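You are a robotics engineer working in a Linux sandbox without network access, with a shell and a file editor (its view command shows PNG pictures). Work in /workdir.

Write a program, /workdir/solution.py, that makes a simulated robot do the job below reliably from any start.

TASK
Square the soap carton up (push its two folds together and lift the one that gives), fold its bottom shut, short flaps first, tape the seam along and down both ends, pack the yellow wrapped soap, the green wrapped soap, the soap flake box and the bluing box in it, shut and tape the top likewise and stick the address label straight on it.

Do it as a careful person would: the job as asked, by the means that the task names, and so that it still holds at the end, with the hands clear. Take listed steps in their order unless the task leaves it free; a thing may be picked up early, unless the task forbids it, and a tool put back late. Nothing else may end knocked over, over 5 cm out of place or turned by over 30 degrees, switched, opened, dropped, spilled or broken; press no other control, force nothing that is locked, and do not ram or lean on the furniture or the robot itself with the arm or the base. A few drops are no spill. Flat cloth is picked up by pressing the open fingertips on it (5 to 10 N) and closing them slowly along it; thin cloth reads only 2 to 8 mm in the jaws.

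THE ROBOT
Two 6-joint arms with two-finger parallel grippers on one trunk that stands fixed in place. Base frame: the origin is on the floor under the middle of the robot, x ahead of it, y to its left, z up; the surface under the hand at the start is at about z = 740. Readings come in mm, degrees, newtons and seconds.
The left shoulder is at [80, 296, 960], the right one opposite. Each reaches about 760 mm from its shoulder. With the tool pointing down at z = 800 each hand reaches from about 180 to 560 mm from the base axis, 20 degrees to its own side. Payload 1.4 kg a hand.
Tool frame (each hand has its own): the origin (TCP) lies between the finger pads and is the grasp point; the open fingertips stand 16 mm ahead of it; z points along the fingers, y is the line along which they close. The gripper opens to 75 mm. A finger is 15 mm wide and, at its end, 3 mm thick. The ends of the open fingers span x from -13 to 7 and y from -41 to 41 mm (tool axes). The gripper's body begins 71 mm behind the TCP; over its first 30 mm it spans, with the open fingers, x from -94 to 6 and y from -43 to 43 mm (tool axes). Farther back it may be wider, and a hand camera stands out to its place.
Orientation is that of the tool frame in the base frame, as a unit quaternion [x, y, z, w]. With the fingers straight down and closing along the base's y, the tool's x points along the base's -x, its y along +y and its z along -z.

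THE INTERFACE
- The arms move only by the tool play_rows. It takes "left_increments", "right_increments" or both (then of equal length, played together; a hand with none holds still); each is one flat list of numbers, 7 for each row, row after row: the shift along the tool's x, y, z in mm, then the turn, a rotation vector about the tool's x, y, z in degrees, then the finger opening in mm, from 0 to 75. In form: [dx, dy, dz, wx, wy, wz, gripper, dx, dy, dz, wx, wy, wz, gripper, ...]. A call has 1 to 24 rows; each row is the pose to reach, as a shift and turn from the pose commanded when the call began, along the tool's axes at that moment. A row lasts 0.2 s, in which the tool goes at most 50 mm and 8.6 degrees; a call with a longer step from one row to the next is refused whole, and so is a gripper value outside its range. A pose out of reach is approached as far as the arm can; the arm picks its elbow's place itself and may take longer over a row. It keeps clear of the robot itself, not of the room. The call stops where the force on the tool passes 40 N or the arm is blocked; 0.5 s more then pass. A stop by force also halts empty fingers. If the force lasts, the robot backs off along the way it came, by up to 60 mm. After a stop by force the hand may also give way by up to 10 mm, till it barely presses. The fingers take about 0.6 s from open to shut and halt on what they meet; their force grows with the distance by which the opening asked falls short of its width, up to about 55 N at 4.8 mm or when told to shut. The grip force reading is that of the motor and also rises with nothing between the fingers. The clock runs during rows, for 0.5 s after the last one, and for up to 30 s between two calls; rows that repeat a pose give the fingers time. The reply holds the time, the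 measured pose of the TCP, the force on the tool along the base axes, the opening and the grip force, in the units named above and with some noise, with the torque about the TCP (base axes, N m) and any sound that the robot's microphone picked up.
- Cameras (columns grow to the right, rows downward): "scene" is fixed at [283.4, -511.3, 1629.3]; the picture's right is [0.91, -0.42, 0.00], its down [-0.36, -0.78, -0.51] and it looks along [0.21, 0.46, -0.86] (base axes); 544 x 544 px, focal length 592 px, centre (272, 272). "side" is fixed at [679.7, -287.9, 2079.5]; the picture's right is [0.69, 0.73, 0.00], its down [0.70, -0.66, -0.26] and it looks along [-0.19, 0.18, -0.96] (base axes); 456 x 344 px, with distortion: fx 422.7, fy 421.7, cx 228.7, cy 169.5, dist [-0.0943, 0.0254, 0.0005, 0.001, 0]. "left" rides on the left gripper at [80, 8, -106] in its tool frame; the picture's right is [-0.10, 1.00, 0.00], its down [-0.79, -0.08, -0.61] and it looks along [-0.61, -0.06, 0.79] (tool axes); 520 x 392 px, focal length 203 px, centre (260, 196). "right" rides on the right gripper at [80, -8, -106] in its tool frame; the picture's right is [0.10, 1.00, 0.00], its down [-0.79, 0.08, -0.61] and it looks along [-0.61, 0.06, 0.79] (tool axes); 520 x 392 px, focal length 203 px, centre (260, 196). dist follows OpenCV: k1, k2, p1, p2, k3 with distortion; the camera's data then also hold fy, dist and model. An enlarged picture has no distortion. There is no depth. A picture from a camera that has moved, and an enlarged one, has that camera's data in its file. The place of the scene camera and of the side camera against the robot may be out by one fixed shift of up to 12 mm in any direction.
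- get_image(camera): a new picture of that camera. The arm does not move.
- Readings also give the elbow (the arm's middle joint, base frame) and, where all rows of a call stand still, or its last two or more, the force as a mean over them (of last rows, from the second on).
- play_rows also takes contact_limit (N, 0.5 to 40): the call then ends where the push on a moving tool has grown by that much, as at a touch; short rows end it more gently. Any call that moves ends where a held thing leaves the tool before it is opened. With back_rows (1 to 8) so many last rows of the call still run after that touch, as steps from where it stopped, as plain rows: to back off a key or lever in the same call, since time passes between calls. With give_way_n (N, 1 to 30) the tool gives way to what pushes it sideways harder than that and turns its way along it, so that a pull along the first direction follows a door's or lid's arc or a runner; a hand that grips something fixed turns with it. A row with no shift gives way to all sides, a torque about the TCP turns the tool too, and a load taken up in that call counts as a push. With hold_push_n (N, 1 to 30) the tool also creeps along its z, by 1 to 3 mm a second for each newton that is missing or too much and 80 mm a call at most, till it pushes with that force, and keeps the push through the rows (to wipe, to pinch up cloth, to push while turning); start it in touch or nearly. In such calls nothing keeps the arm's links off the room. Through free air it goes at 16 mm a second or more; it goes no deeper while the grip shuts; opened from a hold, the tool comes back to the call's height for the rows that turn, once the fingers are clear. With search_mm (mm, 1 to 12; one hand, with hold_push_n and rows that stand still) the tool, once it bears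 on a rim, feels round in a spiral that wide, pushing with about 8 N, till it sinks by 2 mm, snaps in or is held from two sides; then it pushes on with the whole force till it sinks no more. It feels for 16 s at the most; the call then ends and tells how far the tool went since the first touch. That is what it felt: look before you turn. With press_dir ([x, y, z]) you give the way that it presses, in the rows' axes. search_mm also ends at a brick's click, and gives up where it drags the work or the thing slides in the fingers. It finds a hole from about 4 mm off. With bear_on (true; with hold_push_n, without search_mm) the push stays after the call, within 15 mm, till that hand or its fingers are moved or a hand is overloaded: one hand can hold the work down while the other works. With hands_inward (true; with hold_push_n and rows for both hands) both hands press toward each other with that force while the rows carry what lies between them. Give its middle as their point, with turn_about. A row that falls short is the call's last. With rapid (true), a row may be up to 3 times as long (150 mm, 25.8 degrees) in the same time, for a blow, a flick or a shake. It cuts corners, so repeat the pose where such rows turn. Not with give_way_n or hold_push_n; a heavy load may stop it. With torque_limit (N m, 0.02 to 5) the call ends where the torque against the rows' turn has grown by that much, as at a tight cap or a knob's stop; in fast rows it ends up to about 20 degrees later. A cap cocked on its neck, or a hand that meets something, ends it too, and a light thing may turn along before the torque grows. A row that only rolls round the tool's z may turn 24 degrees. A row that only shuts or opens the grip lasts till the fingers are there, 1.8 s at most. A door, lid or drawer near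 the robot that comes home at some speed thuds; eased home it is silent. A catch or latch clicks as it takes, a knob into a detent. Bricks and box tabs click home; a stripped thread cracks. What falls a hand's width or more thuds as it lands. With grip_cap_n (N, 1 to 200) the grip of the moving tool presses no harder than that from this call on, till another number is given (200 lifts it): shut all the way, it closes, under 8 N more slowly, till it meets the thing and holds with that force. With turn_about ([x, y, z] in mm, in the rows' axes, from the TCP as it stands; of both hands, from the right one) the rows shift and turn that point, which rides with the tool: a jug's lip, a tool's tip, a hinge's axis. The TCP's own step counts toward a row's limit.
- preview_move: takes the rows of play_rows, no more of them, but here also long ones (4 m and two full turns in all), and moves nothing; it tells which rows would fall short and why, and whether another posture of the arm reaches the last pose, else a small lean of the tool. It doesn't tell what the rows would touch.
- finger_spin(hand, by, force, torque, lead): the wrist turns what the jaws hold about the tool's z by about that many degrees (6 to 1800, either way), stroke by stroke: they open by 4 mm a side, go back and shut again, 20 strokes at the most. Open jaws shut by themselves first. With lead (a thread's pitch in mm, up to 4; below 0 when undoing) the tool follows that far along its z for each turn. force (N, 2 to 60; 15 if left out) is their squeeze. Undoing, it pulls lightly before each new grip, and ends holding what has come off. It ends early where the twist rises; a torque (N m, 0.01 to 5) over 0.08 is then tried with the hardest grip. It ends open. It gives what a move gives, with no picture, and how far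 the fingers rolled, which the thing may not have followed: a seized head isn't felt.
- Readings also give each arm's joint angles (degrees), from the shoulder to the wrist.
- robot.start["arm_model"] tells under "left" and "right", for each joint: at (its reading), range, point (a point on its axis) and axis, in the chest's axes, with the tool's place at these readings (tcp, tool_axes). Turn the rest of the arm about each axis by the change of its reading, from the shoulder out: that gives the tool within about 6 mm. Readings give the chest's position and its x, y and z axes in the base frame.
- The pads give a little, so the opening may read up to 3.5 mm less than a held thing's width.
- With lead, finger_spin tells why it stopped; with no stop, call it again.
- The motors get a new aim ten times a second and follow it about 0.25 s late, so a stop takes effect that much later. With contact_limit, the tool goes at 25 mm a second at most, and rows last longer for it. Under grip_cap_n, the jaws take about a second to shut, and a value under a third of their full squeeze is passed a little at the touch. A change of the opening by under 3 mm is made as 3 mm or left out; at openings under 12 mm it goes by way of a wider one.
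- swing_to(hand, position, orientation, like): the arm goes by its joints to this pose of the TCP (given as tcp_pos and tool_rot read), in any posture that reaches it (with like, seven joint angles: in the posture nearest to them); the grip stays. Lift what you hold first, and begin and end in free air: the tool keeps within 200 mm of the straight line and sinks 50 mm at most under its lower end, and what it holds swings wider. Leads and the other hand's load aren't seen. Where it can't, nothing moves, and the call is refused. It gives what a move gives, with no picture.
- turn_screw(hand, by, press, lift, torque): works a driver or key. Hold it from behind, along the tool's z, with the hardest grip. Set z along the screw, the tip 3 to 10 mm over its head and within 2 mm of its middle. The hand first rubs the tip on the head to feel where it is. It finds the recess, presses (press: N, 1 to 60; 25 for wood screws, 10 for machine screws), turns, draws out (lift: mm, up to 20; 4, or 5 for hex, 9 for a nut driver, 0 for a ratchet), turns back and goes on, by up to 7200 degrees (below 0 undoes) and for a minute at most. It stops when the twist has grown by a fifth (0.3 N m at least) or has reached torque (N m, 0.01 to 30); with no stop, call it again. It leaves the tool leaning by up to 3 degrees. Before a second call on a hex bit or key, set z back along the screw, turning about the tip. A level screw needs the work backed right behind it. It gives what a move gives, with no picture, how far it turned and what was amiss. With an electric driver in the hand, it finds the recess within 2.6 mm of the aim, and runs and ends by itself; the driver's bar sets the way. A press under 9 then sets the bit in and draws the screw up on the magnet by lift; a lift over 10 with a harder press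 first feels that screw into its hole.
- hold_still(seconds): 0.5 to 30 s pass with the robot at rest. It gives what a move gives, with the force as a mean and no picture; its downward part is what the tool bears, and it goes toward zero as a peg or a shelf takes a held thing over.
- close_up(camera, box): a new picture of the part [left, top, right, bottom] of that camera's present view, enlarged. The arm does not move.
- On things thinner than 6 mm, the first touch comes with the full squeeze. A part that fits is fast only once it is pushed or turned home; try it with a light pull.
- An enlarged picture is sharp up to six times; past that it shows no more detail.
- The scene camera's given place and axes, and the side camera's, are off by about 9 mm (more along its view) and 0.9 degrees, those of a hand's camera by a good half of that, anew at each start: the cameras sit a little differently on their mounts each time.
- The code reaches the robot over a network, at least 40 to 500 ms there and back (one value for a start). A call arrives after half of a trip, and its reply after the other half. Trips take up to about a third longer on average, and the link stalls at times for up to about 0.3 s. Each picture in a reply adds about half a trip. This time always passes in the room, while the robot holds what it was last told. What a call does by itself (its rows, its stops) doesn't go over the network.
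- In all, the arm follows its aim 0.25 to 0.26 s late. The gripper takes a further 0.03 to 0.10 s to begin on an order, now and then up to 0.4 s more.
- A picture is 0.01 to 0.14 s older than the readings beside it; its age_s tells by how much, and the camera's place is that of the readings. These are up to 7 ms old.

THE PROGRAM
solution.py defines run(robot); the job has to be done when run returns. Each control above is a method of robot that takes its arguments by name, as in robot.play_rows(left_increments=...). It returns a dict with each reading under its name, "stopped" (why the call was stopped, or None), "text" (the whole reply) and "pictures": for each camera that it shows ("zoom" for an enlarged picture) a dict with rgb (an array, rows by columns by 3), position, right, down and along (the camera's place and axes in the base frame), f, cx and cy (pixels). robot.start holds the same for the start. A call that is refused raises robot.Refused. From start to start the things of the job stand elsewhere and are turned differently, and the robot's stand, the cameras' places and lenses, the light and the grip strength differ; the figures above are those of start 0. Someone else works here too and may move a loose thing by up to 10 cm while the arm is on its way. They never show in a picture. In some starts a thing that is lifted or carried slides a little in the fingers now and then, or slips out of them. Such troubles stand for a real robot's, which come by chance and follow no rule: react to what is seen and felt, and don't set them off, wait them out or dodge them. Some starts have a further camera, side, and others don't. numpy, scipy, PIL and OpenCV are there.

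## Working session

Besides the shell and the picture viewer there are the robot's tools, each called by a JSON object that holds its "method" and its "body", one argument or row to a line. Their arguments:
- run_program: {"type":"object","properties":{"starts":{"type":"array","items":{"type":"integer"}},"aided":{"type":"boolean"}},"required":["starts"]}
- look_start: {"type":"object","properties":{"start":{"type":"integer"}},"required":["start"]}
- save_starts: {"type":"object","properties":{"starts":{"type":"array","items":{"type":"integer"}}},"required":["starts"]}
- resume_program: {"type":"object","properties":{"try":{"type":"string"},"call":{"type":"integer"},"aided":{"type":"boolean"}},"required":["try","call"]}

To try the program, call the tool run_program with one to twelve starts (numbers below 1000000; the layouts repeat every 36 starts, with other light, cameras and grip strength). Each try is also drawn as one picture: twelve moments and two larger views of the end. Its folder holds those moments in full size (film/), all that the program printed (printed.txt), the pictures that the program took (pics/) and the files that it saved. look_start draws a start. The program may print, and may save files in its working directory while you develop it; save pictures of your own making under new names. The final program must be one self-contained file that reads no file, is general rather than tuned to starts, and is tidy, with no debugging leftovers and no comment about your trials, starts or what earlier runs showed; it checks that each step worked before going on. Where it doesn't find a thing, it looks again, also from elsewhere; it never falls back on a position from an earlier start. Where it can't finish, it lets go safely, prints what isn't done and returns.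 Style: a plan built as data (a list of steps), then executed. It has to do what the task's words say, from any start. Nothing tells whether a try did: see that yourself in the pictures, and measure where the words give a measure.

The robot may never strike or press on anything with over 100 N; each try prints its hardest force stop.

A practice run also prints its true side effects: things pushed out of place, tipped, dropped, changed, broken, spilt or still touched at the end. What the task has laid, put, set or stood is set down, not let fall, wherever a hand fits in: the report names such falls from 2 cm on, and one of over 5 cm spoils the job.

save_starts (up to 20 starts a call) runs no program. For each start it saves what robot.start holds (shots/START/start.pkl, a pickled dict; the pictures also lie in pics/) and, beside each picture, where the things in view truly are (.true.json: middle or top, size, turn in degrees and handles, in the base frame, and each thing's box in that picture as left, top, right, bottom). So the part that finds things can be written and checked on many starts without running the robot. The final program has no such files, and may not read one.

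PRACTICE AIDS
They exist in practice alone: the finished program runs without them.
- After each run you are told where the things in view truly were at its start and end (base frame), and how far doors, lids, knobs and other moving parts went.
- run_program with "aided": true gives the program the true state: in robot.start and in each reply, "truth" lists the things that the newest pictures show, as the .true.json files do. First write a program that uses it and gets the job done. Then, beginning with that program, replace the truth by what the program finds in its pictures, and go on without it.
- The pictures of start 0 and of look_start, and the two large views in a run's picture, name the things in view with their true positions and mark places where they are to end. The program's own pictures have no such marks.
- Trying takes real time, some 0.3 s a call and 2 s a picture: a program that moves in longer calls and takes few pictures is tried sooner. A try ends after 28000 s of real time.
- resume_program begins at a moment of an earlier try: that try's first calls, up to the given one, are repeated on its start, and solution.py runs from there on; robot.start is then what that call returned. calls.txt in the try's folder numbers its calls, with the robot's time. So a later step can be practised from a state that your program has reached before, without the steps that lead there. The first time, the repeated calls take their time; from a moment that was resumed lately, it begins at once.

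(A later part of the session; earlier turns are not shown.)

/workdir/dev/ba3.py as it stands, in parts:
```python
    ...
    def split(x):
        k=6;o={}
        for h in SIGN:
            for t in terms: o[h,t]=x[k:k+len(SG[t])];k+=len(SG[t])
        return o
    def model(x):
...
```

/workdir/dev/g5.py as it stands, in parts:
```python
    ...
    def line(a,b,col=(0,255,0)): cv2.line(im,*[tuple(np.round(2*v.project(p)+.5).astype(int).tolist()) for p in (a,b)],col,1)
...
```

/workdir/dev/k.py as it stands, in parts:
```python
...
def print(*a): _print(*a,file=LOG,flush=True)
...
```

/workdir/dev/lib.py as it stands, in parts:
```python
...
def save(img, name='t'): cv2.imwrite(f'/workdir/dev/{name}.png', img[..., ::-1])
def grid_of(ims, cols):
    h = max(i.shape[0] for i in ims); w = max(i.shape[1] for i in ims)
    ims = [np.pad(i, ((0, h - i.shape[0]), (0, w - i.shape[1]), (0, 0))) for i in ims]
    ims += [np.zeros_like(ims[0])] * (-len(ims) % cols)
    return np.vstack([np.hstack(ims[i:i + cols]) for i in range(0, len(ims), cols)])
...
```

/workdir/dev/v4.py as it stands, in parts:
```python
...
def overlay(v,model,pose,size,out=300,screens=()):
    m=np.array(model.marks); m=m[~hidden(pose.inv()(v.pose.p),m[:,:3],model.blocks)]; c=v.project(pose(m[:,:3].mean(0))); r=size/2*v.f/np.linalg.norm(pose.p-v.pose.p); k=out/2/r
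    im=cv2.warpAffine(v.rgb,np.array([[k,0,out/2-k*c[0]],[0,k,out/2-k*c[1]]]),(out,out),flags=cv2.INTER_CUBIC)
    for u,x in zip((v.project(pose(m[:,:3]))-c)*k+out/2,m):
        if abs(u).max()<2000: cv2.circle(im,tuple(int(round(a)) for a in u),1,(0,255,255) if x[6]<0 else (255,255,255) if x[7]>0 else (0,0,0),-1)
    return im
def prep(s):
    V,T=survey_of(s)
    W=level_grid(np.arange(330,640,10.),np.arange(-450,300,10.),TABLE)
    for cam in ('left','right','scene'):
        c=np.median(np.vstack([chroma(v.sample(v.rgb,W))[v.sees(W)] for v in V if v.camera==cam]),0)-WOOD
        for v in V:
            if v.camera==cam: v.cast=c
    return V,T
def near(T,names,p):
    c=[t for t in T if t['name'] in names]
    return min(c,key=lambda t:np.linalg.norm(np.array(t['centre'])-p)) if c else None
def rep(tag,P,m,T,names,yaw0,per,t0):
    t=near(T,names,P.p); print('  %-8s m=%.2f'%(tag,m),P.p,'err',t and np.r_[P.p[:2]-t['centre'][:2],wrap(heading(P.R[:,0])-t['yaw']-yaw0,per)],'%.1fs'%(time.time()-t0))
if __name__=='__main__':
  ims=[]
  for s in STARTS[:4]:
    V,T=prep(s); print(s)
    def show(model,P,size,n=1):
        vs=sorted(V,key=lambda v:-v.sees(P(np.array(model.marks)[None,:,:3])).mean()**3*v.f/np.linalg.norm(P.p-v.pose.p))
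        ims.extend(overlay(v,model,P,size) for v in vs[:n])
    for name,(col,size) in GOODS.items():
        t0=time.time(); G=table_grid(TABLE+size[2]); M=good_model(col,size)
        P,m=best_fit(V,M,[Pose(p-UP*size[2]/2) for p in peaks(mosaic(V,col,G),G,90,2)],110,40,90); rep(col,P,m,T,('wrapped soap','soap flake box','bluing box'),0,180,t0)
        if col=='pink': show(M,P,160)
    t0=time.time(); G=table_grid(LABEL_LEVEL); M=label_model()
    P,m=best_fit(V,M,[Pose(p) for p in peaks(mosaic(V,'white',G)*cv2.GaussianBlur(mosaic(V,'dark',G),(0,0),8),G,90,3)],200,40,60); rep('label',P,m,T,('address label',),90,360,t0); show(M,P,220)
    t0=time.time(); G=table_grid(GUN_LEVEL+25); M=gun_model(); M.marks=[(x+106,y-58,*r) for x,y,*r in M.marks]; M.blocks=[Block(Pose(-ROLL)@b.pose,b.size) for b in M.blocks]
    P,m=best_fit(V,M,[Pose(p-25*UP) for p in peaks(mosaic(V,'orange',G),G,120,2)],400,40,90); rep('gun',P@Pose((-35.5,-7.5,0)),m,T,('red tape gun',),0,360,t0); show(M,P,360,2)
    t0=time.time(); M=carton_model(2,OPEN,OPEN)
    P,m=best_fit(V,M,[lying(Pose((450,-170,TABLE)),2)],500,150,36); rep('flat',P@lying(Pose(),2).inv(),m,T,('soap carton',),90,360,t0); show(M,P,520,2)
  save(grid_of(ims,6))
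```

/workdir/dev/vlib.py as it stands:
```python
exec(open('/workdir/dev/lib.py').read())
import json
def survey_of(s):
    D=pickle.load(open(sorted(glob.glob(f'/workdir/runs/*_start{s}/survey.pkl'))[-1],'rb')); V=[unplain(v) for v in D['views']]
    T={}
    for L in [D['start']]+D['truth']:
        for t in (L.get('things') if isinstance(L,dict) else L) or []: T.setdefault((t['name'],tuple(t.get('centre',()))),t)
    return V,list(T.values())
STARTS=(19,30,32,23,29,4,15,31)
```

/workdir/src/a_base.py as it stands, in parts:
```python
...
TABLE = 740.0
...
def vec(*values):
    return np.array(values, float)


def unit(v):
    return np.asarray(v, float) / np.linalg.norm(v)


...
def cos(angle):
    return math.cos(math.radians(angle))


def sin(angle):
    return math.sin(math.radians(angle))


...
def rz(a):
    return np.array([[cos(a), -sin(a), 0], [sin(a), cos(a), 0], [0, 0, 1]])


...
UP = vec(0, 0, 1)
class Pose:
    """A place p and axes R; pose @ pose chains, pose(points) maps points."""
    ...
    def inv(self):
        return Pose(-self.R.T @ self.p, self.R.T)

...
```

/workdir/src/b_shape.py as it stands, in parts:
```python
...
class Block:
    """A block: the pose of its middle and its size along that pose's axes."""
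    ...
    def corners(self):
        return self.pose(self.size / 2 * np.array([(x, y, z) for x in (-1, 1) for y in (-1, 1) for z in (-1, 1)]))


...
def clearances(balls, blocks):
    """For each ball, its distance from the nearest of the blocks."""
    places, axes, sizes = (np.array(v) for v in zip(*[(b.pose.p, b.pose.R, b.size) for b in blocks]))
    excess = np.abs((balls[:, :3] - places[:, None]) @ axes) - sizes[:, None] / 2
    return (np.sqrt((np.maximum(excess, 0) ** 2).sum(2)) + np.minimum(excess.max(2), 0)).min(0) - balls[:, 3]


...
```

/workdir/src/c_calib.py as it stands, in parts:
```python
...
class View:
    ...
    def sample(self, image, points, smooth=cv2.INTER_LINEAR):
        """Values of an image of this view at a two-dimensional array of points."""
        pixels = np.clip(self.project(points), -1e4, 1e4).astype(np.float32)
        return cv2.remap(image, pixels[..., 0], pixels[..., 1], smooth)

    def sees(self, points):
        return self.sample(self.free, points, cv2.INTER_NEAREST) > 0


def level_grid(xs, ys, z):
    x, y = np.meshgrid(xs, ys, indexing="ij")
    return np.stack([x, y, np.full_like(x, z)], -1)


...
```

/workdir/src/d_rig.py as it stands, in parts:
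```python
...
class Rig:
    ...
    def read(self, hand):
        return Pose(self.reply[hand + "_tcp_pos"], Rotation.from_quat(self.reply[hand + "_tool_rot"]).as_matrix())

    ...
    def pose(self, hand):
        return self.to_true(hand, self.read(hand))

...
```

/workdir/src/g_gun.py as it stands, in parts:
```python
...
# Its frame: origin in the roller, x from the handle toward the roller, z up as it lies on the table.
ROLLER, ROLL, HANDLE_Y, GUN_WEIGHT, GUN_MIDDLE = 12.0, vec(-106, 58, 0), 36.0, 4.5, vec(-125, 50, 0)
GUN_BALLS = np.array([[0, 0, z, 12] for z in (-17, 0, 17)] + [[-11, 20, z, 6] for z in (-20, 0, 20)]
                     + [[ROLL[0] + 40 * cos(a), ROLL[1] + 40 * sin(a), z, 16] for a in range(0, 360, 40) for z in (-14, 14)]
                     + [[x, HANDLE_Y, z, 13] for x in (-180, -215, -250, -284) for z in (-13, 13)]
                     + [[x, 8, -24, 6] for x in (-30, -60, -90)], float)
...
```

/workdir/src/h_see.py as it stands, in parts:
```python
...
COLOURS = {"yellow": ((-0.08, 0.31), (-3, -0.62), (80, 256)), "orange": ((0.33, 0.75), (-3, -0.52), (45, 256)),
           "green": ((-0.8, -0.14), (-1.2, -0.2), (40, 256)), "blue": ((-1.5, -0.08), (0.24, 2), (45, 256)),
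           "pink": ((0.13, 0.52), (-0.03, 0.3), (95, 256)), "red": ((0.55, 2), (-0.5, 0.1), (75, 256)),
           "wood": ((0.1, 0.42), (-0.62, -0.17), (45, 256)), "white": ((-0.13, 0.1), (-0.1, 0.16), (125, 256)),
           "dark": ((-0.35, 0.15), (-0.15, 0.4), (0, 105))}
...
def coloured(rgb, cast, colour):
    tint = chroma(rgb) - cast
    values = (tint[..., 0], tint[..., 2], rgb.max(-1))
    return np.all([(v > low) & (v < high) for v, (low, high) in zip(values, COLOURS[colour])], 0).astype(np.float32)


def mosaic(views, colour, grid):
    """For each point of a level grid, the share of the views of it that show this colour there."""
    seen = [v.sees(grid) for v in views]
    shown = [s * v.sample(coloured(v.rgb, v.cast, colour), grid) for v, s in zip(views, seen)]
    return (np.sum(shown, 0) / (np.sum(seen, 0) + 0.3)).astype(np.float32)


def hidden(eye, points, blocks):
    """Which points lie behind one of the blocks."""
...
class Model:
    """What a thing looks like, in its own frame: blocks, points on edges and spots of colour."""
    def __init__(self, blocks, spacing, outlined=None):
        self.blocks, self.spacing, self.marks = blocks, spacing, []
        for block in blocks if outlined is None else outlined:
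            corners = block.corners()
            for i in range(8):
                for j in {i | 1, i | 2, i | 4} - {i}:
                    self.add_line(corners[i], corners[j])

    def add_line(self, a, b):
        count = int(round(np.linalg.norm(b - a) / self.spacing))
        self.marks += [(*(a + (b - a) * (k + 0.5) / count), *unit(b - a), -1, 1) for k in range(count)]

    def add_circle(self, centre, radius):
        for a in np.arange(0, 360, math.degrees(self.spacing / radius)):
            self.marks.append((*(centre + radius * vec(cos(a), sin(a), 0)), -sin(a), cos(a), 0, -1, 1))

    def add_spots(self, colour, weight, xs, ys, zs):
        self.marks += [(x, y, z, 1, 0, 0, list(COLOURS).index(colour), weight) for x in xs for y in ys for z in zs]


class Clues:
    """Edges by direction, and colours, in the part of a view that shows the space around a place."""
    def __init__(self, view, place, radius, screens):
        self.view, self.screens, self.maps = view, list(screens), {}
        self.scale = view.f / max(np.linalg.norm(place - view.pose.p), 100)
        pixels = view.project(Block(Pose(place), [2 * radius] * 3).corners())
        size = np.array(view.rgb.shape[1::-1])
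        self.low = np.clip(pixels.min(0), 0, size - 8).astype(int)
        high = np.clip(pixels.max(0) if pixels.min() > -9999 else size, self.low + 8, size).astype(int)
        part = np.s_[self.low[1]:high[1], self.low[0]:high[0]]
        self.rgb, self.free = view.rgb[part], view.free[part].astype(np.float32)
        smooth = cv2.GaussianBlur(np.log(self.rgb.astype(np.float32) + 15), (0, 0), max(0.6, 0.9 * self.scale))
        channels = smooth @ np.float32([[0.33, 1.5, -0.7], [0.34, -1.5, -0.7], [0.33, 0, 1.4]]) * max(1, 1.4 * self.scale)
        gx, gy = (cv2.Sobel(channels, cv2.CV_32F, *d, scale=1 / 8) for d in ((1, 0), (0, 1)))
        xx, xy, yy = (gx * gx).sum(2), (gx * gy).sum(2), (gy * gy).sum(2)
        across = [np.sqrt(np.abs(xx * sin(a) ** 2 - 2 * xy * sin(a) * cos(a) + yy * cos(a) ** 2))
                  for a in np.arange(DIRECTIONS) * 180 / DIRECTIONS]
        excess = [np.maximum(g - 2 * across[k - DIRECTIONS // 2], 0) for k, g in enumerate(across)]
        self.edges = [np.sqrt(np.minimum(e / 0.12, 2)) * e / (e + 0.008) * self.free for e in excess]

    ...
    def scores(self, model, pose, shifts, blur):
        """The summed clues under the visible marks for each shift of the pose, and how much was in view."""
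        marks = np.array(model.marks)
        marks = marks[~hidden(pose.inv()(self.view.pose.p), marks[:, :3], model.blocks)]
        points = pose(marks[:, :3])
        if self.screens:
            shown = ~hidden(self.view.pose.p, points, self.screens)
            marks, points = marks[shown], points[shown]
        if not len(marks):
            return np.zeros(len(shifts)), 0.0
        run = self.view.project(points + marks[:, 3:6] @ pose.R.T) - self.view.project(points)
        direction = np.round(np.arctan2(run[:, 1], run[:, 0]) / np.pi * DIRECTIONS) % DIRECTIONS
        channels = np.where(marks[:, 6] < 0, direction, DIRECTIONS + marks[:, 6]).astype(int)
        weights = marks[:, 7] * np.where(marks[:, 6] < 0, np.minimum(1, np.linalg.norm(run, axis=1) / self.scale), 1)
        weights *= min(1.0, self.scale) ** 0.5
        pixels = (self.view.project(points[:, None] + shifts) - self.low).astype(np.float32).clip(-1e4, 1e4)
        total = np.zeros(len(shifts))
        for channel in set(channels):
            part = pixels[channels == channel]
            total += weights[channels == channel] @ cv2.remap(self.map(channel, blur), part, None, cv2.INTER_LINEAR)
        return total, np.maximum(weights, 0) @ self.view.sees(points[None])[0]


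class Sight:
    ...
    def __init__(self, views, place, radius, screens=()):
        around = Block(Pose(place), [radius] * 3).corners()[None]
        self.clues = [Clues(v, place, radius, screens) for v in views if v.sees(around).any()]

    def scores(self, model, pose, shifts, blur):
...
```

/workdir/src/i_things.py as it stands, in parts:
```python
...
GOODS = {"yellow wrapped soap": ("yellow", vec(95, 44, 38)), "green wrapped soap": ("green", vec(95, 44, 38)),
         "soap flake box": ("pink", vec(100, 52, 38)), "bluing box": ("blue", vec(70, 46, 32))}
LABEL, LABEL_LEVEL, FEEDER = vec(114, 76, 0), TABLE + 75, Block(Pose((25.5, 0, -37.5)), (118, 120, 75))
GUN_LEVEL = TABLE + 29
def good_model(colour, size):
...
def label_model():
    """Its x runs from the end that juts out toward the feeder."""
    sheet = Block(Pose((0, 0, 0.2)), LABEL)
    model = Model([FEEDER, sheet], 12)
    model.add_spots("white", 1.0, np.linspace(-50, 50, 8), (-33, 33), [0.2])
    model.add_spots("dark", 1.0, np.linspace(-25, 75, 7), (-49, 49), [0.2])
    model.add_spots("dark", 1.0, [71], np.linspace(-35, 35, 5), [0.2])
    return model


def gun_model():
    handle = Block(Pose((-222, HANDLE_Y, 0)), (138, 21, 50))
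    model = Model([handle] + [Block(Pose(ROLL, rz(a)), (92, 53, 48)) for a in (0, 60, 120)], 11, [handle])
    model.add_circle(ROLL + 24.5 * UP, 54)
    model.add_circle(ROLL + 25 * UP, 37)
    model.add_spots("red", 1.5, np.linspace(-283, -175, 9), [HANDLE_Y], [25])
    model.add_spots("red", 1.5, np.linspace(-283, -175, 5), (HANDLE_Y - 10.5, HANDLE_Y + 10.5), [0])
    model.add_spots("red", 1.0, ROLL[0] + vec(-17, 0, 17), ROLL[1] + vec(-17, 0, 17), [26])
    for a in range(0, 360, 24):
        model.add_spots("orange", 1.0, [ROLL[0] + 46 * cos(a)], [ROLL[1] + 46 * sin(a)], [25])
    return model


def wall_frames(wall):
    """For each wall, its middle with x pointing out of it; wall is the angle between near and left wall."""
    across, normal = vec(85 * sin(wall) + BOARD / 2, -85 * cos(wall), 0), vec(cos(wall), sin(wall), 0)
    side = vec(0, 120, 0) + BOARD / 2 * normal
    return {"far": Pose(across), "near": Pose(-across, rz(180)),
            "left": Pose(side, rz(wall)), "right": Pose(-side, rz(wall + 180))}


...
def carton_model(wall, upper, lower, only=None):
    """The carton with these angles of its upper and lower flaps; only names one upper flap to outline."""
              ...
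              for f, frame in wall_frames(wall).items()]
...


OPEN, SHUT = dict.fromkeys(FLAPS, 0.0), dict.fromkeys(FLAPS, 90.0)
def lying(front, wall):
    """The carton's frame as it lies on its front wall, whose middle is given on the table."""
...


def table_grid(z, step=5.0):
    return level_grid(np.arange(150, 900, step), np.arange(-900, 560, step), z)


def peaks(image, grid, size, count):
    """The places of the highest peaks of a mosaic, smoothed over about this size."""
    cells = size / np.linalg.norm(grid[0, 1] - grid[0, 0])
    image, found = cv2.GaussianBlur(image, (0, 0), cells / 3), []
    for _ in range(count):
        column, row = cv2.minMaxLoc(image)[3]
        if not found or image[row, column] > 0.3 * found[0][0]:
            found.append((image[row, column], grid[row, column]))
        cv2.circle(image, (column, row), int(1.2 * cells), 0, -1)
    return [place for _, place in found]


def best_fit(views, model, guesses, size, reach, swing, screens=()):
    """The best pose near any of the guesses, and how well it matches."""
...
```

View /workdir/dev/t.png

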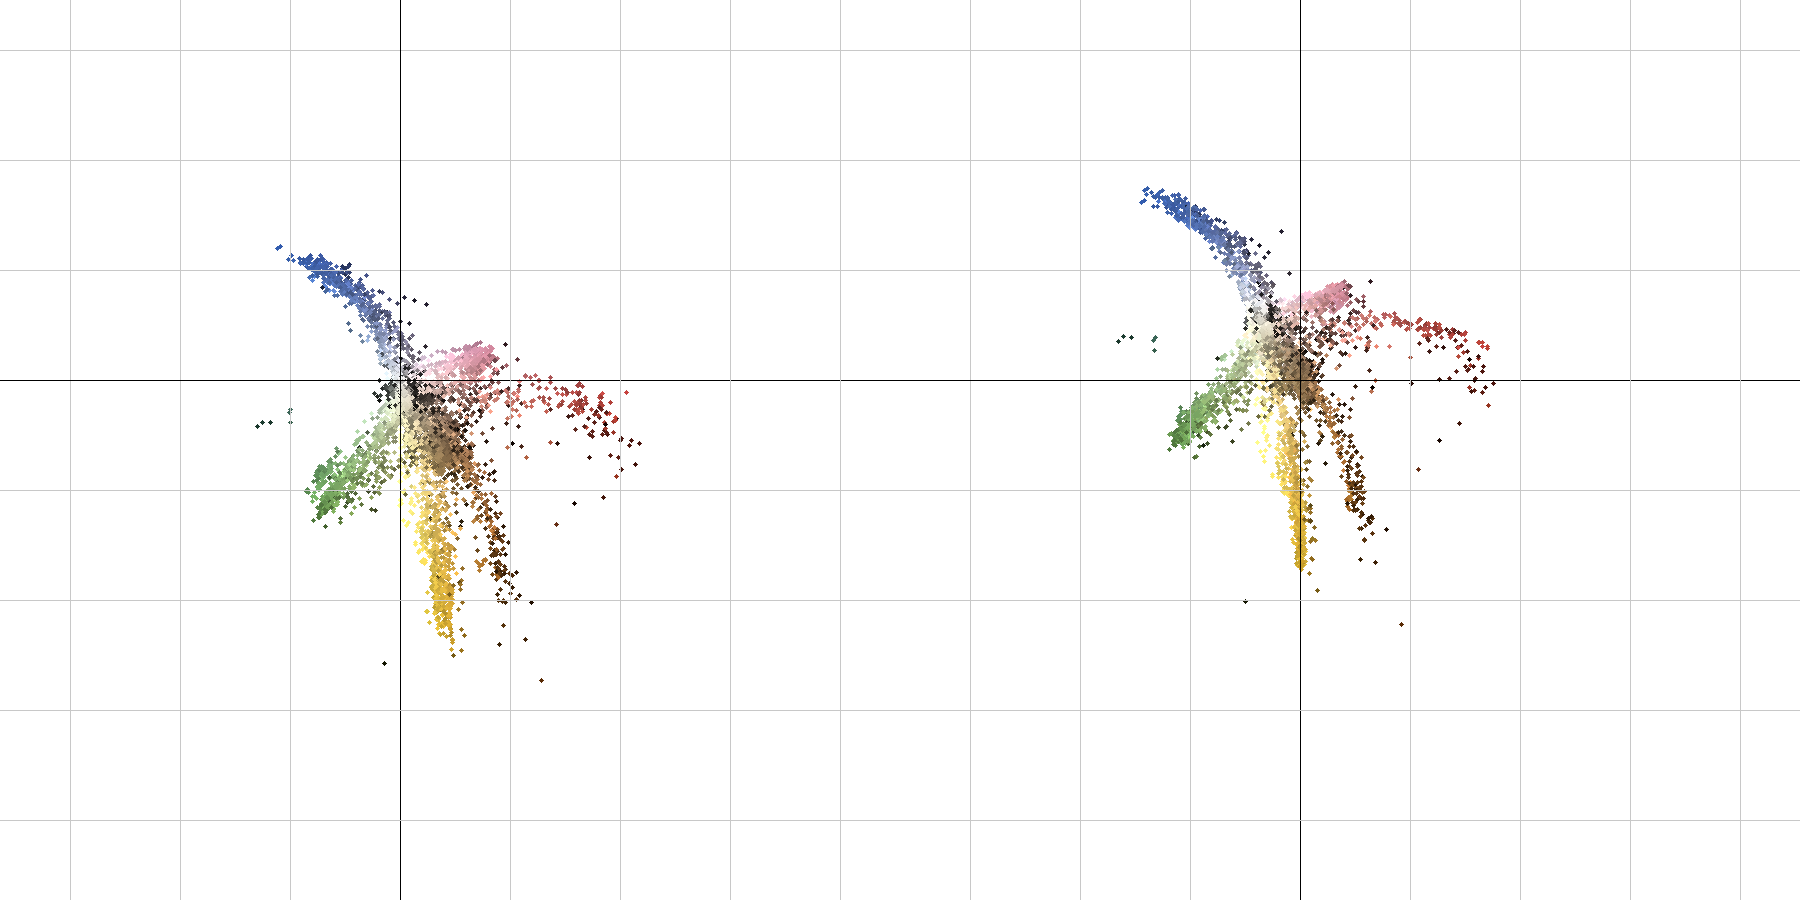

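```bash
cd /workdir && python3 - <<'E'
import re
p='src/h_see.py'; s=open(p).read()
s=s.replace("self.scale = view.f / max(np.linalg.norm(place - view.pose.p), 100)","self.scale = view.f / max(math.dist(place, view.pose.p), 100)")
s=s.replace("""        around = Block(Pose(place), [radius] * 3).corners()[None]
        self.clues = [Clues(v, place, radius, screens) for v in views if v.sees(around).any()]
""","""        around = place + level_grid(*[np.linspace(-0.6, 0.6, 7) * radius] * 2, 0)
        worth = [v.sees(around).mean() * (v.f / math.dist(place, v.pose.p)) ** 0.5 for v in views]
        self.clues = [Clues(views[i], place, radius, screens) for i in np.argsort(worth)[-5:] if worth[i] > 0]
""")
s=s.replace("self.blocks, self.spacing, self.marks = blocks, spacing, []","self.blocks, self.spacing, self.marks = blocks, spacing, np.zeros((0, 8))")
s=s.replace("""        self.marks += [(*(a + (b - a) * (k + 0.5) / count), *unit(b - a), -1, 1) for k in range(count)]
""","""        if count:
            run = unit(b - a)
            self.add([(*p, *run, -1, 1) for p in a + (b - a) * (np.arange(count)[:, None] + 0.5) / count])
""")
s=s.replace("""        for a in np.arange(0, 360, math.degrees(self.spacing / radius)):
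            self.marks.append((*(centre + radius * vec(cos(a), sin(a), 0)), -sin(a), cos(a), 0, -1, 1))
""","""        self.add([(*(centre + radius * vec(cos(a), sin(a), 0)), -sin(a), cos(a), 0, -1, 1)
                  for a in np.arange(0, 360, math.degrees(self.spacing / radius))])
""")
s=s.replace("self.marks += [(x, y, z, 1, 0, 0, list(COLOURS).index(colour), weight) for x in xs for y in ys for z in zs]","self.add([(x, y, z, 1, 0, 0, list(COLOURS).index(colour), weight) for x in xs for y in ys for z in zs])")
s=s.replace("""    def add_line(self""",'''    def add(self, marks):
        """Each mark is a place, the run of its edge, the number of its colour (-1 on an edge) and a weight."""
        self.marks = np.vstack([self.marks, marks])

    def add_line(self''')
s=s.replace("""        marks = np.array(model.marks)
        marks = marks[~hidden(pose.inv()(self.view.pose.p), marks[:, :3], model.blocks)]""","""        marks = model.marks[~hidden(pose.inv()(self.view.pose.p), model.marks[:, :3], model.blocks)]""")
s=s.replace("np.array(model.marks)","model.marks")
open(p,'w').write(s)
p='dev/v4.py'; s=open(p).read()
s=s.replace("M.marks=[(x+106,y-58,*r) for x,y,*r in M.marks]","M.marks[:,:3]-=ROLL")
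open(p,'w').write(s)
E
python3 dev/v4.py
```

```text
19
  yellow   m=0.84 [370.5 -89.2 759. ] err [-1.5 -1.2  0.7] 2.1s
  green    m=0.68 [596.5  87.5 759. ] err [-2.5  2.5  0.4] 2.2s
  pink     m=0.67 [505.  -90.8 759. ] err [0.  0.2 0.7] 2.3s
  blue     m=0.88 [397.5  58.2 756. ] err [-2.5  0.2  0.5] 1.9s
  label    m=0.70 [680.8 -45.  815. ] err [-0.2  3.   1.1] 4.7s
  gun      m=0.25 [ 504.7 -634.2  769. ] err [ 0.7 13.8  8.4] 6.2s
  flat     m=0.40 [ 538.7 -284.4  740. ] err [ 0.7 -0.4  0.4] 10.1s
30
  yellow   m=0.83 [273.2 -84.  759. ] err [-4.8  1.   0.3] 2.5s
  green    m=0.72 [289.   51.5 759. ] err [-6.   1.5 -0.1] 2.1s
  pink     m=0.81 [425.  -63.5 759. ] err [-4.   1.5  0.5] 2.6s
  blue     m=0.21 [683.  277.5 756. ] err [278.  138.5  74. ] 1.4s
  label    m=0.64 [560.2 -45.8 815. ] err [-3.8  3.2  0.2] 2.7s
  gun      m=0.11 [ 494.2 -544.5  769. ] err [40.2 86.5 -9.8] 3.4s
  flat     m=0.34 [ 471.6 -254.3  740. ] err [-2.4  0.7  0.5] 9.6s
32
  yellow   m=0.71 [360. -18. 759.] err [ 6.  -5.  -1.5] 1.9s
  green    m=0.77 [359. 112. 759.] err [ 7.  -3.  -0.8] 2.5s
  pink     m=0.70 [508.5  20.5 759. ] err [ 7.5 -6.5 -1. ] 2.4s
  blue     m=0.69 [509.  152.2 756. ] err [ 9.  -4.8  0.2] 1.6s
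  label    m=0.69 [634.   28.8 815. ] err [ 8.  -8.2 -0.9] 6.4s
  gun      m=0.41 [ 459.2 -670.9  769. ] err [-2.8 -0.9 -8.4] 6.0s
  flat     m=0.30 [ 376.1 -248.5  740. ] err [ 2.1 -6.5 -0.3] 9.8s
23
  yellow   m=0.83 [369.2 -47.  759. ] err [-13.8  -1.    0.3] 2.7s
  green    m=0.86 [422.  75. 759.] err [-13.   -1.   -1.2] 2.3s
  pink     m=0.73 [510.8 -43.8 759. ] err [-13.2  -3.8  -0.7] 2.3s
  blue     m=0.82 [619.8  98.  756. ] err [-12.2  -3.   -0.4] 1.7s
  label    m=0.63 [651.2 -27.  815. ] err [-12.8  -4.   -1.1] 2.3s
  gun      m=0.14 [ 528.2 -638.3  769. ] err [-6.8 64.7 39.8] 2.9s
  flat     m=0.29 [ 415.8 -312.4  740. ] err [-16.2  -4.4  -0.2] 6.0s
```

View /workdir/dev/t.png

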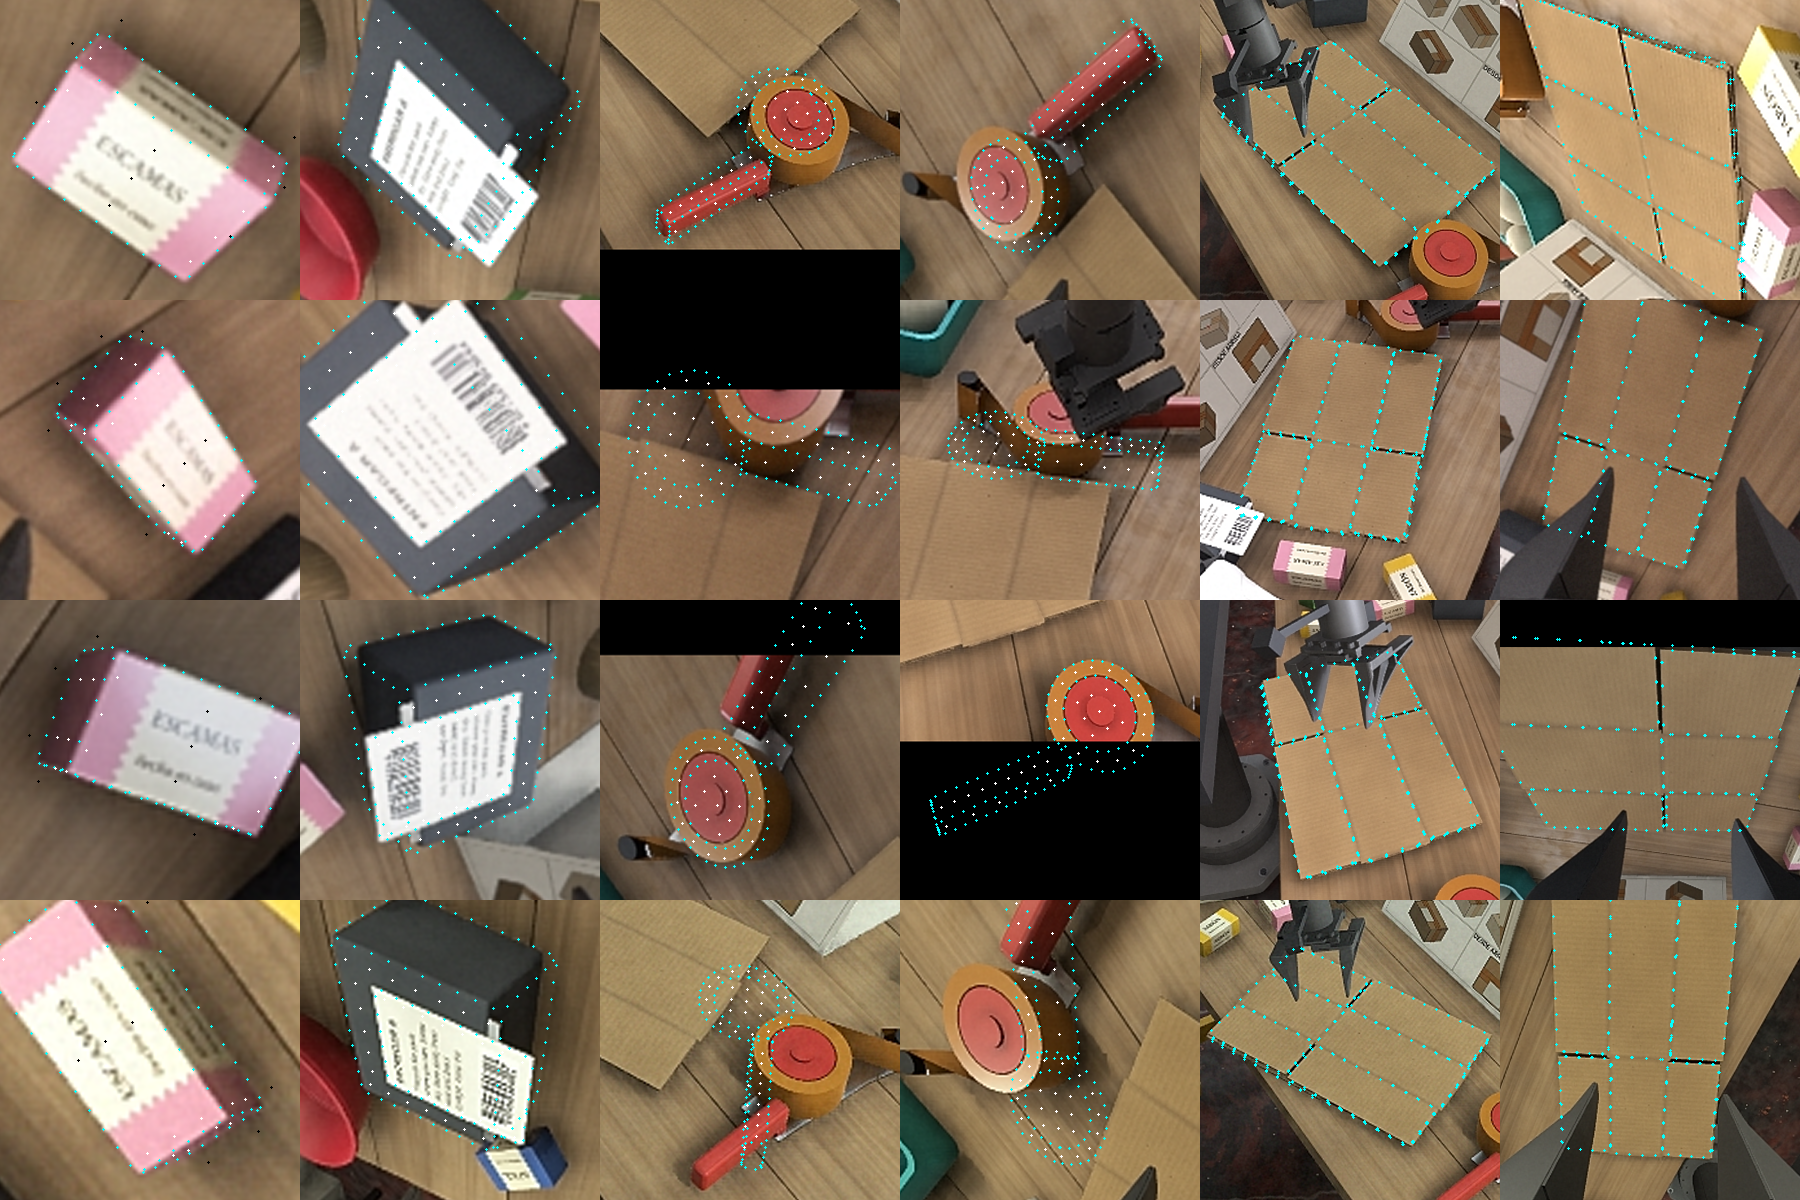

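```bash
cd /workdir && cat > dev/v5.py <<'E'
exec(open('/workdir/dev/v4.py').read().split("if __name__")[0])
ims=[]
for s,off,yaw in ((19,(-.5,0),.4),(23,(-16,-4),-.3)):
    V,T=prep(s); t=near(T,('red tape gun',),0); G=Pose(np.array(t['centre'])+(*off,0),rz(t['yaw']+yaw))
    vs=sorted(V,key=lambda v:-v.sees(G(level_grid(np.arange(-150,150,10.),np.arange(-60,60,10.),0))).mean()**3*v.f/np.linalg.norm(G.p-v.pose.p))
    for v in vs[:2]:
      for z in (25,):
        g=G(level_grid(np.arange(-170,180,.4),np.arange(90,-90,-.4),z).transpose(1,0,2)); im=v.sample(v.rgb,g,cv2.INTER_CUBIC)
        for x in range(-150,180,50): cv2.line(im,(int((x+170)/.4),0),(int((x+170)/.4),999),(0,255,255)); cv2.putText(im,str(x),(int((x+170)/.4),12),0,.45,(255,255,255))
        for y in (-50,0,50): cv2.line(im,(0,int((90-y)/.4)),(999,int((90-y)/.4)),(0,255,255))
        cv2.putText(im,str(np.round(G.inv()(v.pose.p))),(5,440),0,.6,(255,255,255)); ims.append(im)
save(grid_of(ims,2))
E
python3 dev/v5.py
```

```text
(no output)
```

View /workdir/dev/t.png

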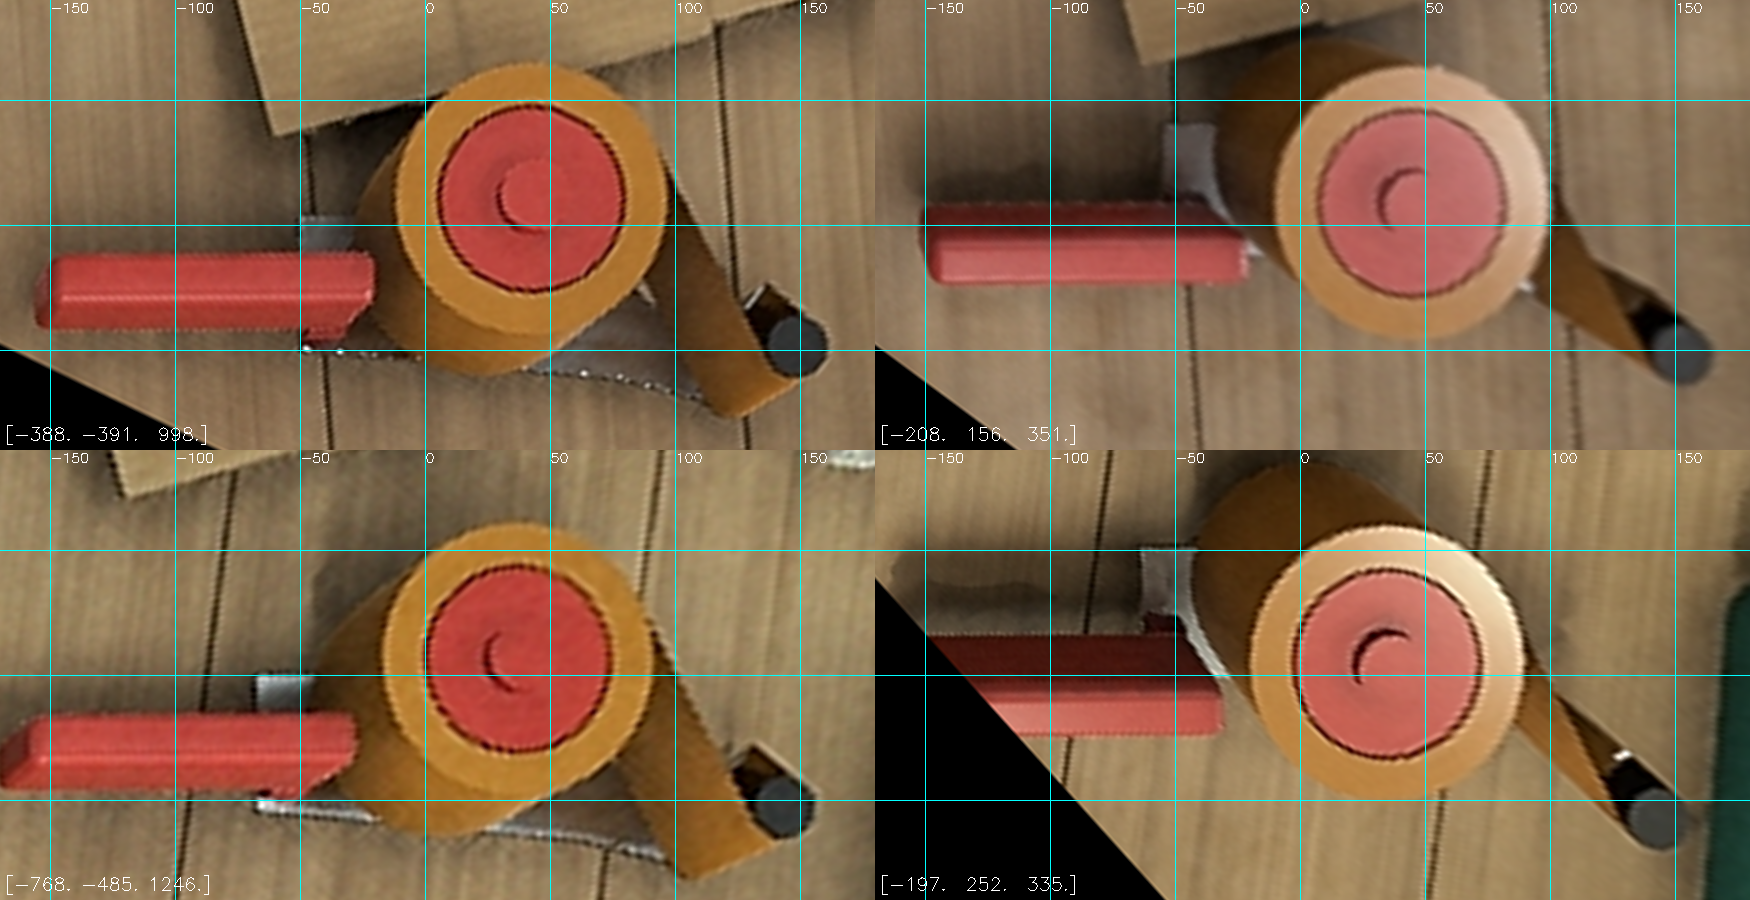

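```bash
cd /workdir && python3 - <<'E'
p='src/g_gun.py'; s=open(p).read()
s=s.replace("vec(-106, 58, 0), 36.0,","vec(-106, 58, 0), 30.0,").replace("[[x, HANDLE_Y, z, 13] for x in (-180, -215, -250, -284) for z in (-13, 13)]","[[x, HANDLE_Y, 2, 16] for x in (-180, -215, -250, -284)]")
open(p,'w').write(s)
p='src/i_things.py'; s=open(p).read()
a=s.index("def gun_model"); b=s.index("def wall_frames")
s=s[:a]+'''def gun_model():
    """Its origin is the middle of the roll."""
    handle = Block(Pose(vec(-232, HANDLE_Y, 2.5) - ROLL), (129, 20, 27))
    model = Model([handle] + [Block(Pose(R=rz(a)), (92, 53, 48)) for a in (0, 60, 120)], 10, [handle])
    for centre, radius in ((25 * UP, 54), (25 * UP, 37.5), (25 * UP - ROLL, ROLLER)):
        model.add_circle(centre, radius)
    model.add_spots("red", 1.5, np.linspace(-183, -70, 9), [HANDLE_Y - ROLL[1]], [16])
    model.add_spots("red", 1.0, np.linspace(-183, -70, 5), HANDLE_Y - ROLL[1] + vec(-10, 10), [2])
    model.add_spots("red", 1.0, (-20, 0, 20), (-20, 0, 20), [26])
    model.add_spots("dark", 1.5, -ROLL[0] + vec(-4, 4), -ROLL[1] + vec(-4, 4), [25])
    for a in range(0, 360, 30):
        model.add_spots("orange", 1.0, [46 * cos(a)], [46 * sin(a)], [25])
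    return model


'''+s[b:]
s=s.replace("model = Model([FEEDER, sheet], 12)","model = Model([Block(Pose((30, 0, -37.5)), (106, 117, 75)), sheet], 12)").replace("np.linspace(-25, 75, 7), (-49, 49)","np.linspace(-15, 75, 7), (-49, 49)")
a=s.index("def table_grid"); b=s.index("def peaks")
s=s[:a]+'''class Table:
    """The table top: its near and left edges, and what stands along its back, from views of it."""

    def __init__(self, views):
        grid = level_grid(np.arange(120, 900, 5.0), np.arange(-760, 620, 5.0), TABLE)
        xs, ys = grid[:, 0, 0], grid[0, :, 1]
        wood = mosaic(views, "wood", grid)
        across = np.median(wood[:, (ys > -560) & (ys < 200)], axis=1)
        self.near = xs[np.cumsum(across - 0.4)[xs < 450].argmin()] + 2.5
        along = np.percentile(wood[(xs > self.near + 10) & (xs < self.near + 330)], 70, axis=0)
        self.left = ys[np.cumsum(along - 0.4).argmax()] + 2.5
        self.taken = grid[cv2.erode((mosaic(views, "wood", grid, True) > 0.6).astype(np.uint8), np.ones((5, 5))) > 0]

    def holds(self, points, margin=0.0):
        x, y = points[..., 0], points[..., 1]
        return (x > self.near + margin) & (x < self.near + 600) & (y < self.left - margin) & (y > self.left - 1200)

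    def grid(self, z):
        return level_grid(np.arange(self.near - 10, self.near + 560, 5.0), np.arange(self.left - 1200, self.left, 5.0), z)

    def clutter(self, known):
        """Tall blocks for whatever stands at the back of the table and is none of the known blocks."""
        spots = self.taken[self.holds(self.taken, 10) & (self.taken[:, 0] > self.near + 400)]
        spots = spots[clearances(np.column_stack([spots, 0 * spots[:, 0]]), known) > 45]
        blocks = []
        for y in np.arange(self.left - 40, self.left - 1200, -80):
            front = np.min(spots[np.abs(spots[:, 1] - y) < 50, 0] - 10, initial=self.near + 560)
            blocks.append(Block(Pose((front + 150, y, TABLE + 170)), (300, 80, 340)))
        return blocks


'''+s[b:]
s+='''

def find_good(views, table, name, screens=()):
    colour, size = GOODS[name]
    grid = table.grid(TABLE + size[2])
    guesses = [Pose(p - UP * size[2] / 2) for p in peaks(mosaic(views, colour, grid), grid, 90, 2)]
    return best_fit(views, good_model(colour, size), guesses, 110, 40, 90, screens)


def find_label(views, table):
    grid = table.grid(LABEL_LEVEL)
    likely = mosaic(views, "white", grid) * cv2.GaussianBlur(mosaic(views, "dark", grid), (0, 0), 8)
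    return best_fit(views, label_model(), [Pose(p) for p in peaks(likely, grid, 90, 2)], 200, 40, 60)


def find_gun(views, table):
    grid = table.grid(GUN_LEVEL + 25)
    likely = mosaic(views, "red", grid) * cv2.GaussianBlur(mosaic(views, "orange", grid), (0, 0), 7)
    pose, match = best_fit(views, gun_model(), [Pose(p - 25 * UP) for p in peaks(likely, grid, 70, 2)], 380, 40, 90)
    return pose @ Pose(-ROLL), match


def find_flat(views, table):
    middle = lying(Pose((table.near + 210, table.left - 540, TABLE)), 2)
    return best_fit(views, carton_model(2, OPEN, OPEN), [middle], 500, 150, 36)
'''
open(p,'w').write(s)
p='src/h_see.py'; s=open(p).read()
s=s.replace('''def mosaic(views, colour, grid):
    """For each point of a level grid, the share of the views of it that show this colour there."""''','''def mosaic(views, colour, grid, other=False):
    """For each point of a level grid, the share of the views of it that show this (or an other) colour there."""''').replace("s * v.sample(coloured(v.rgb, v.cast, colour), grid)","s * np.abs(other - v.sample(coloured(v.rgb, v.cast, colour), grid))")
open(p,'w').write(s)
p='dev/v4.py'; s=open(p).read()
s=s.split("if __name__")[0]+'''if __name__=='__main__':
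  ims=[]; maps=[]
  for s in STARTS:
    V,T=prep(s); t0=time.time(); tb=Table(V); print(s,tb.near,tb.left,'%.1f'%(time.time()-t0)); known=[]
    def show(model,P,size,n=1):
        vs=sorted(V,key=lambda v:-v.sees(P(np.array(model.marks)[None,:,:3])).mean()**3*v.f/np.linalg.norm(P.p-v.pose.p))
        ims.extend(overlay(v,model,P,size,230) for v in vs[:n])
    for name,(col,size) in GOODS.items():
        t0=time.time(); P,m=find_good(V,tb,name); rep(col,P,m,T,('wrapped soap','soap flake box','bluing box'),0,180,t0); known.append(Block(P,size))
    t0=time.time(); P,m=find_label(V,tb); rep('label',P,m,T,('address label',),90,360,t0); known.append(Block(P@FEEDER.pose,FEEDER.size))
    t0=time.time(); P,m=find_gun(V,tb); rep('gun',P@Pose((-141.5,50.5,0)),m,T,('red tape gun',),0,360,t0); show(gun_model(),P@Pose(ROLL),360,2); known.append(Block(P@Pose((-141.5,50.5,0)),(307,125,58)))
    t0=time.time(); P,m=find_flat(V,tb); rep('flat',P@lying(Pose(),2).inv(),m,T,('soap carton',),90,360,t0)
    G=level_grid(np.arange(950,130,-3.),np.arange(520,-860,-3.),TABLE+5)
    S=np.array([np.where(v.sees(G)[...,None],v.sample(v.rgb,G).astype(np.float32),np.nan) for v in V]); im=np.nan_to_num(np.nanmedian(S,0)).astype(np.uint8)
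    px=lambda p:(int((520-p[1])/3),int((950-p[0])/3))
    cv2.line(im,px((tb.near,tb.left)),px((tb.near,-900)),(0,255,0)); cv2.line(im,px((tb.near,tb.left)),px((900,tb.left)),(0,255,0))
    for b in known+tb.clutter(known): cv2.polylines(im,[np.array([px(p) for p in b.corners()[[0,2,6,4]]])],True,(0,255,255))
    maps.append(im)
  save(np.vstack([grid_of(ims,8),grid_of(maps,4)]))
'''
open(p,'w').write(s)
E
python3 dev/v4.py 2>/dev/null | paste - - - - - - - - | sed 's/\[ *[0-9.]* *[-0-9.]* *[0-9.]* *\] err//g; s/  */ /g'
```

```text
19 292.5 257.5 0.7	 yellow m=0.81 [-2. -1.5 0.7] 1.7s	 green m=0.64 [-3. 2.8 2. ] 1.7s	 pink m=0.68 [-0.2 0.5 0.7] 1.8s	 blue m=0.88 [-2.2 0.5 0.5] 1.1s	 label m=0.83 [-0.5 2.8 1.1] 2.1s	 gun m=0.68 [7.6 1.7 0.5] 3.1s	 flat m=0.40 [ 0.7 -0.2 0.4] 8.6s
30 192.5 257.5 0.8	 yellow m=0.82 [-4.5 0.8 0.3] 2.2s	 green m=0.72 [-5.5 1.2 -0.1] 1.9s	 pink m=0.81 [-4.5 1.2 0.5] 2.1s	 blue m=0.67 [-5.5 2.5 -0.2] 1.1s	 label m=0.73 [-3.5 3.5 0.3] 2.3s	 gun m=0.61 [-1. 2.1 -0.3] 3.7s	 flat m=0.35 [-2.6 0.2 0.5] 8.0s
32 252.5 297.5 0.8	 yellow m=0.86 [ 6.2 -4.5 -1.5] 1.6s	 green m=0.77 [ 7.5 -3.2 0. ] 1.9s	 pink m=0.70 [ 8. -6.8 -1. ] 1.7s	 blue m=0.67 [ 8.8 -4.5 -0.8] 1.0s	 label m=0.77 [ 8.5 -8. -1.1] 2.0s	 gun m=0.61 [ 0.2 -9.3 0.3] 3.8s	 flat m=0.32 [ 2.4 -7.7 -0.5] 7.0s
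23 277.5 252.5 0.8	 yellow m=0.83 [-14.2 -1.2 0.3] 1.8s	 green m=0.86 [-12.5 -1.5 -0.9] 1.8s	 pink m=0.73 [-13.5 -3.2 -0.7] 1.4s	 blue m=0.82 [-12.5 -2.5 -0.4] 0.8s	 label m=0.76 [-12.2 -3.8 -1.1] 2.1s	 gun m=0.58 [-15.9 -5.9 -0.4] 2.5s	 flat m=0.31 [-16.5 -4.2 -0.2] 6.1s
29 202.5 302.5 0.8	 yellow m=0.80 [ 3.5 -1. -0.6] 1.3s	 green m=0.92 [ 3.2 -0.8 0.3] 1.6s	 pink m=0.90 [2.5 0. 0.5] 2.0s	 blue m=0.79 [3.8 0.2 0.2] 1.0s	 label m=0.79 [ 3.5 -0.8 0.3] 2.0s	 gun m=0.77 [ 2.8 -0.1 -0.3] 3.0s	 flat m=0.40 [ 2.6 -2.1 -0.5] 7.7s
4 287.5 257.5 0.7	 yellow m=0.81 [-10.8 3.8 0.8] 1.2s	 green m=0.82 [-9.5 3.2 0.9] 1.7s	 pink m=0.69 [-8.2 5.5 -0.3] 1.7s	 blue m=0.63 [-9.2 4.5 0.4] 1.0s	 label m=0.74 [-11. 6. 0.7] 2.2s	 gun m=0.66 None 4.8s	 flat m=0.37 [-6.8 2.8 0.2] 6.8s
15 242.5 407.5 0.9	 yellow m=0.70 [-7. 3. 0.4] 2.3s	 green m=0.63 [-7.8 5. 0.4] 2.0s	 pink m=0.62 [-7.5 4.8 1.5] 1.5s	 blue m=0.84 [-8.5 4. 0.1] 1.1s	 label m=0.83 [-7.8 6.2 0.5] 2.4s	 gun m=0.62 [-1.7 4.8 -0.2] 3.7s	 flat m=0.37 [-5.2 4.5 1. ] 7.7s
31 247.5 307.5 0.9	 yellow m=0.79 [ 0.2 -0.8 0.7] 2.0s	 green m=0.87 [-1. 1.5 0.9] 2.0s	 pink m=0.62 [0.5 1. 0.7] 1.9s	 blue m=0.64 [ 0.5 1.5 -0.8] 1.0s	 label m=0.82 [0.2 2. 0.2] 2.1s	 gun m=0.47 [ 3.9 -0.8 -1.1] 3.3s	 flat m=0.34 [-0.3 -1.1 0.3] 7.2s
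```

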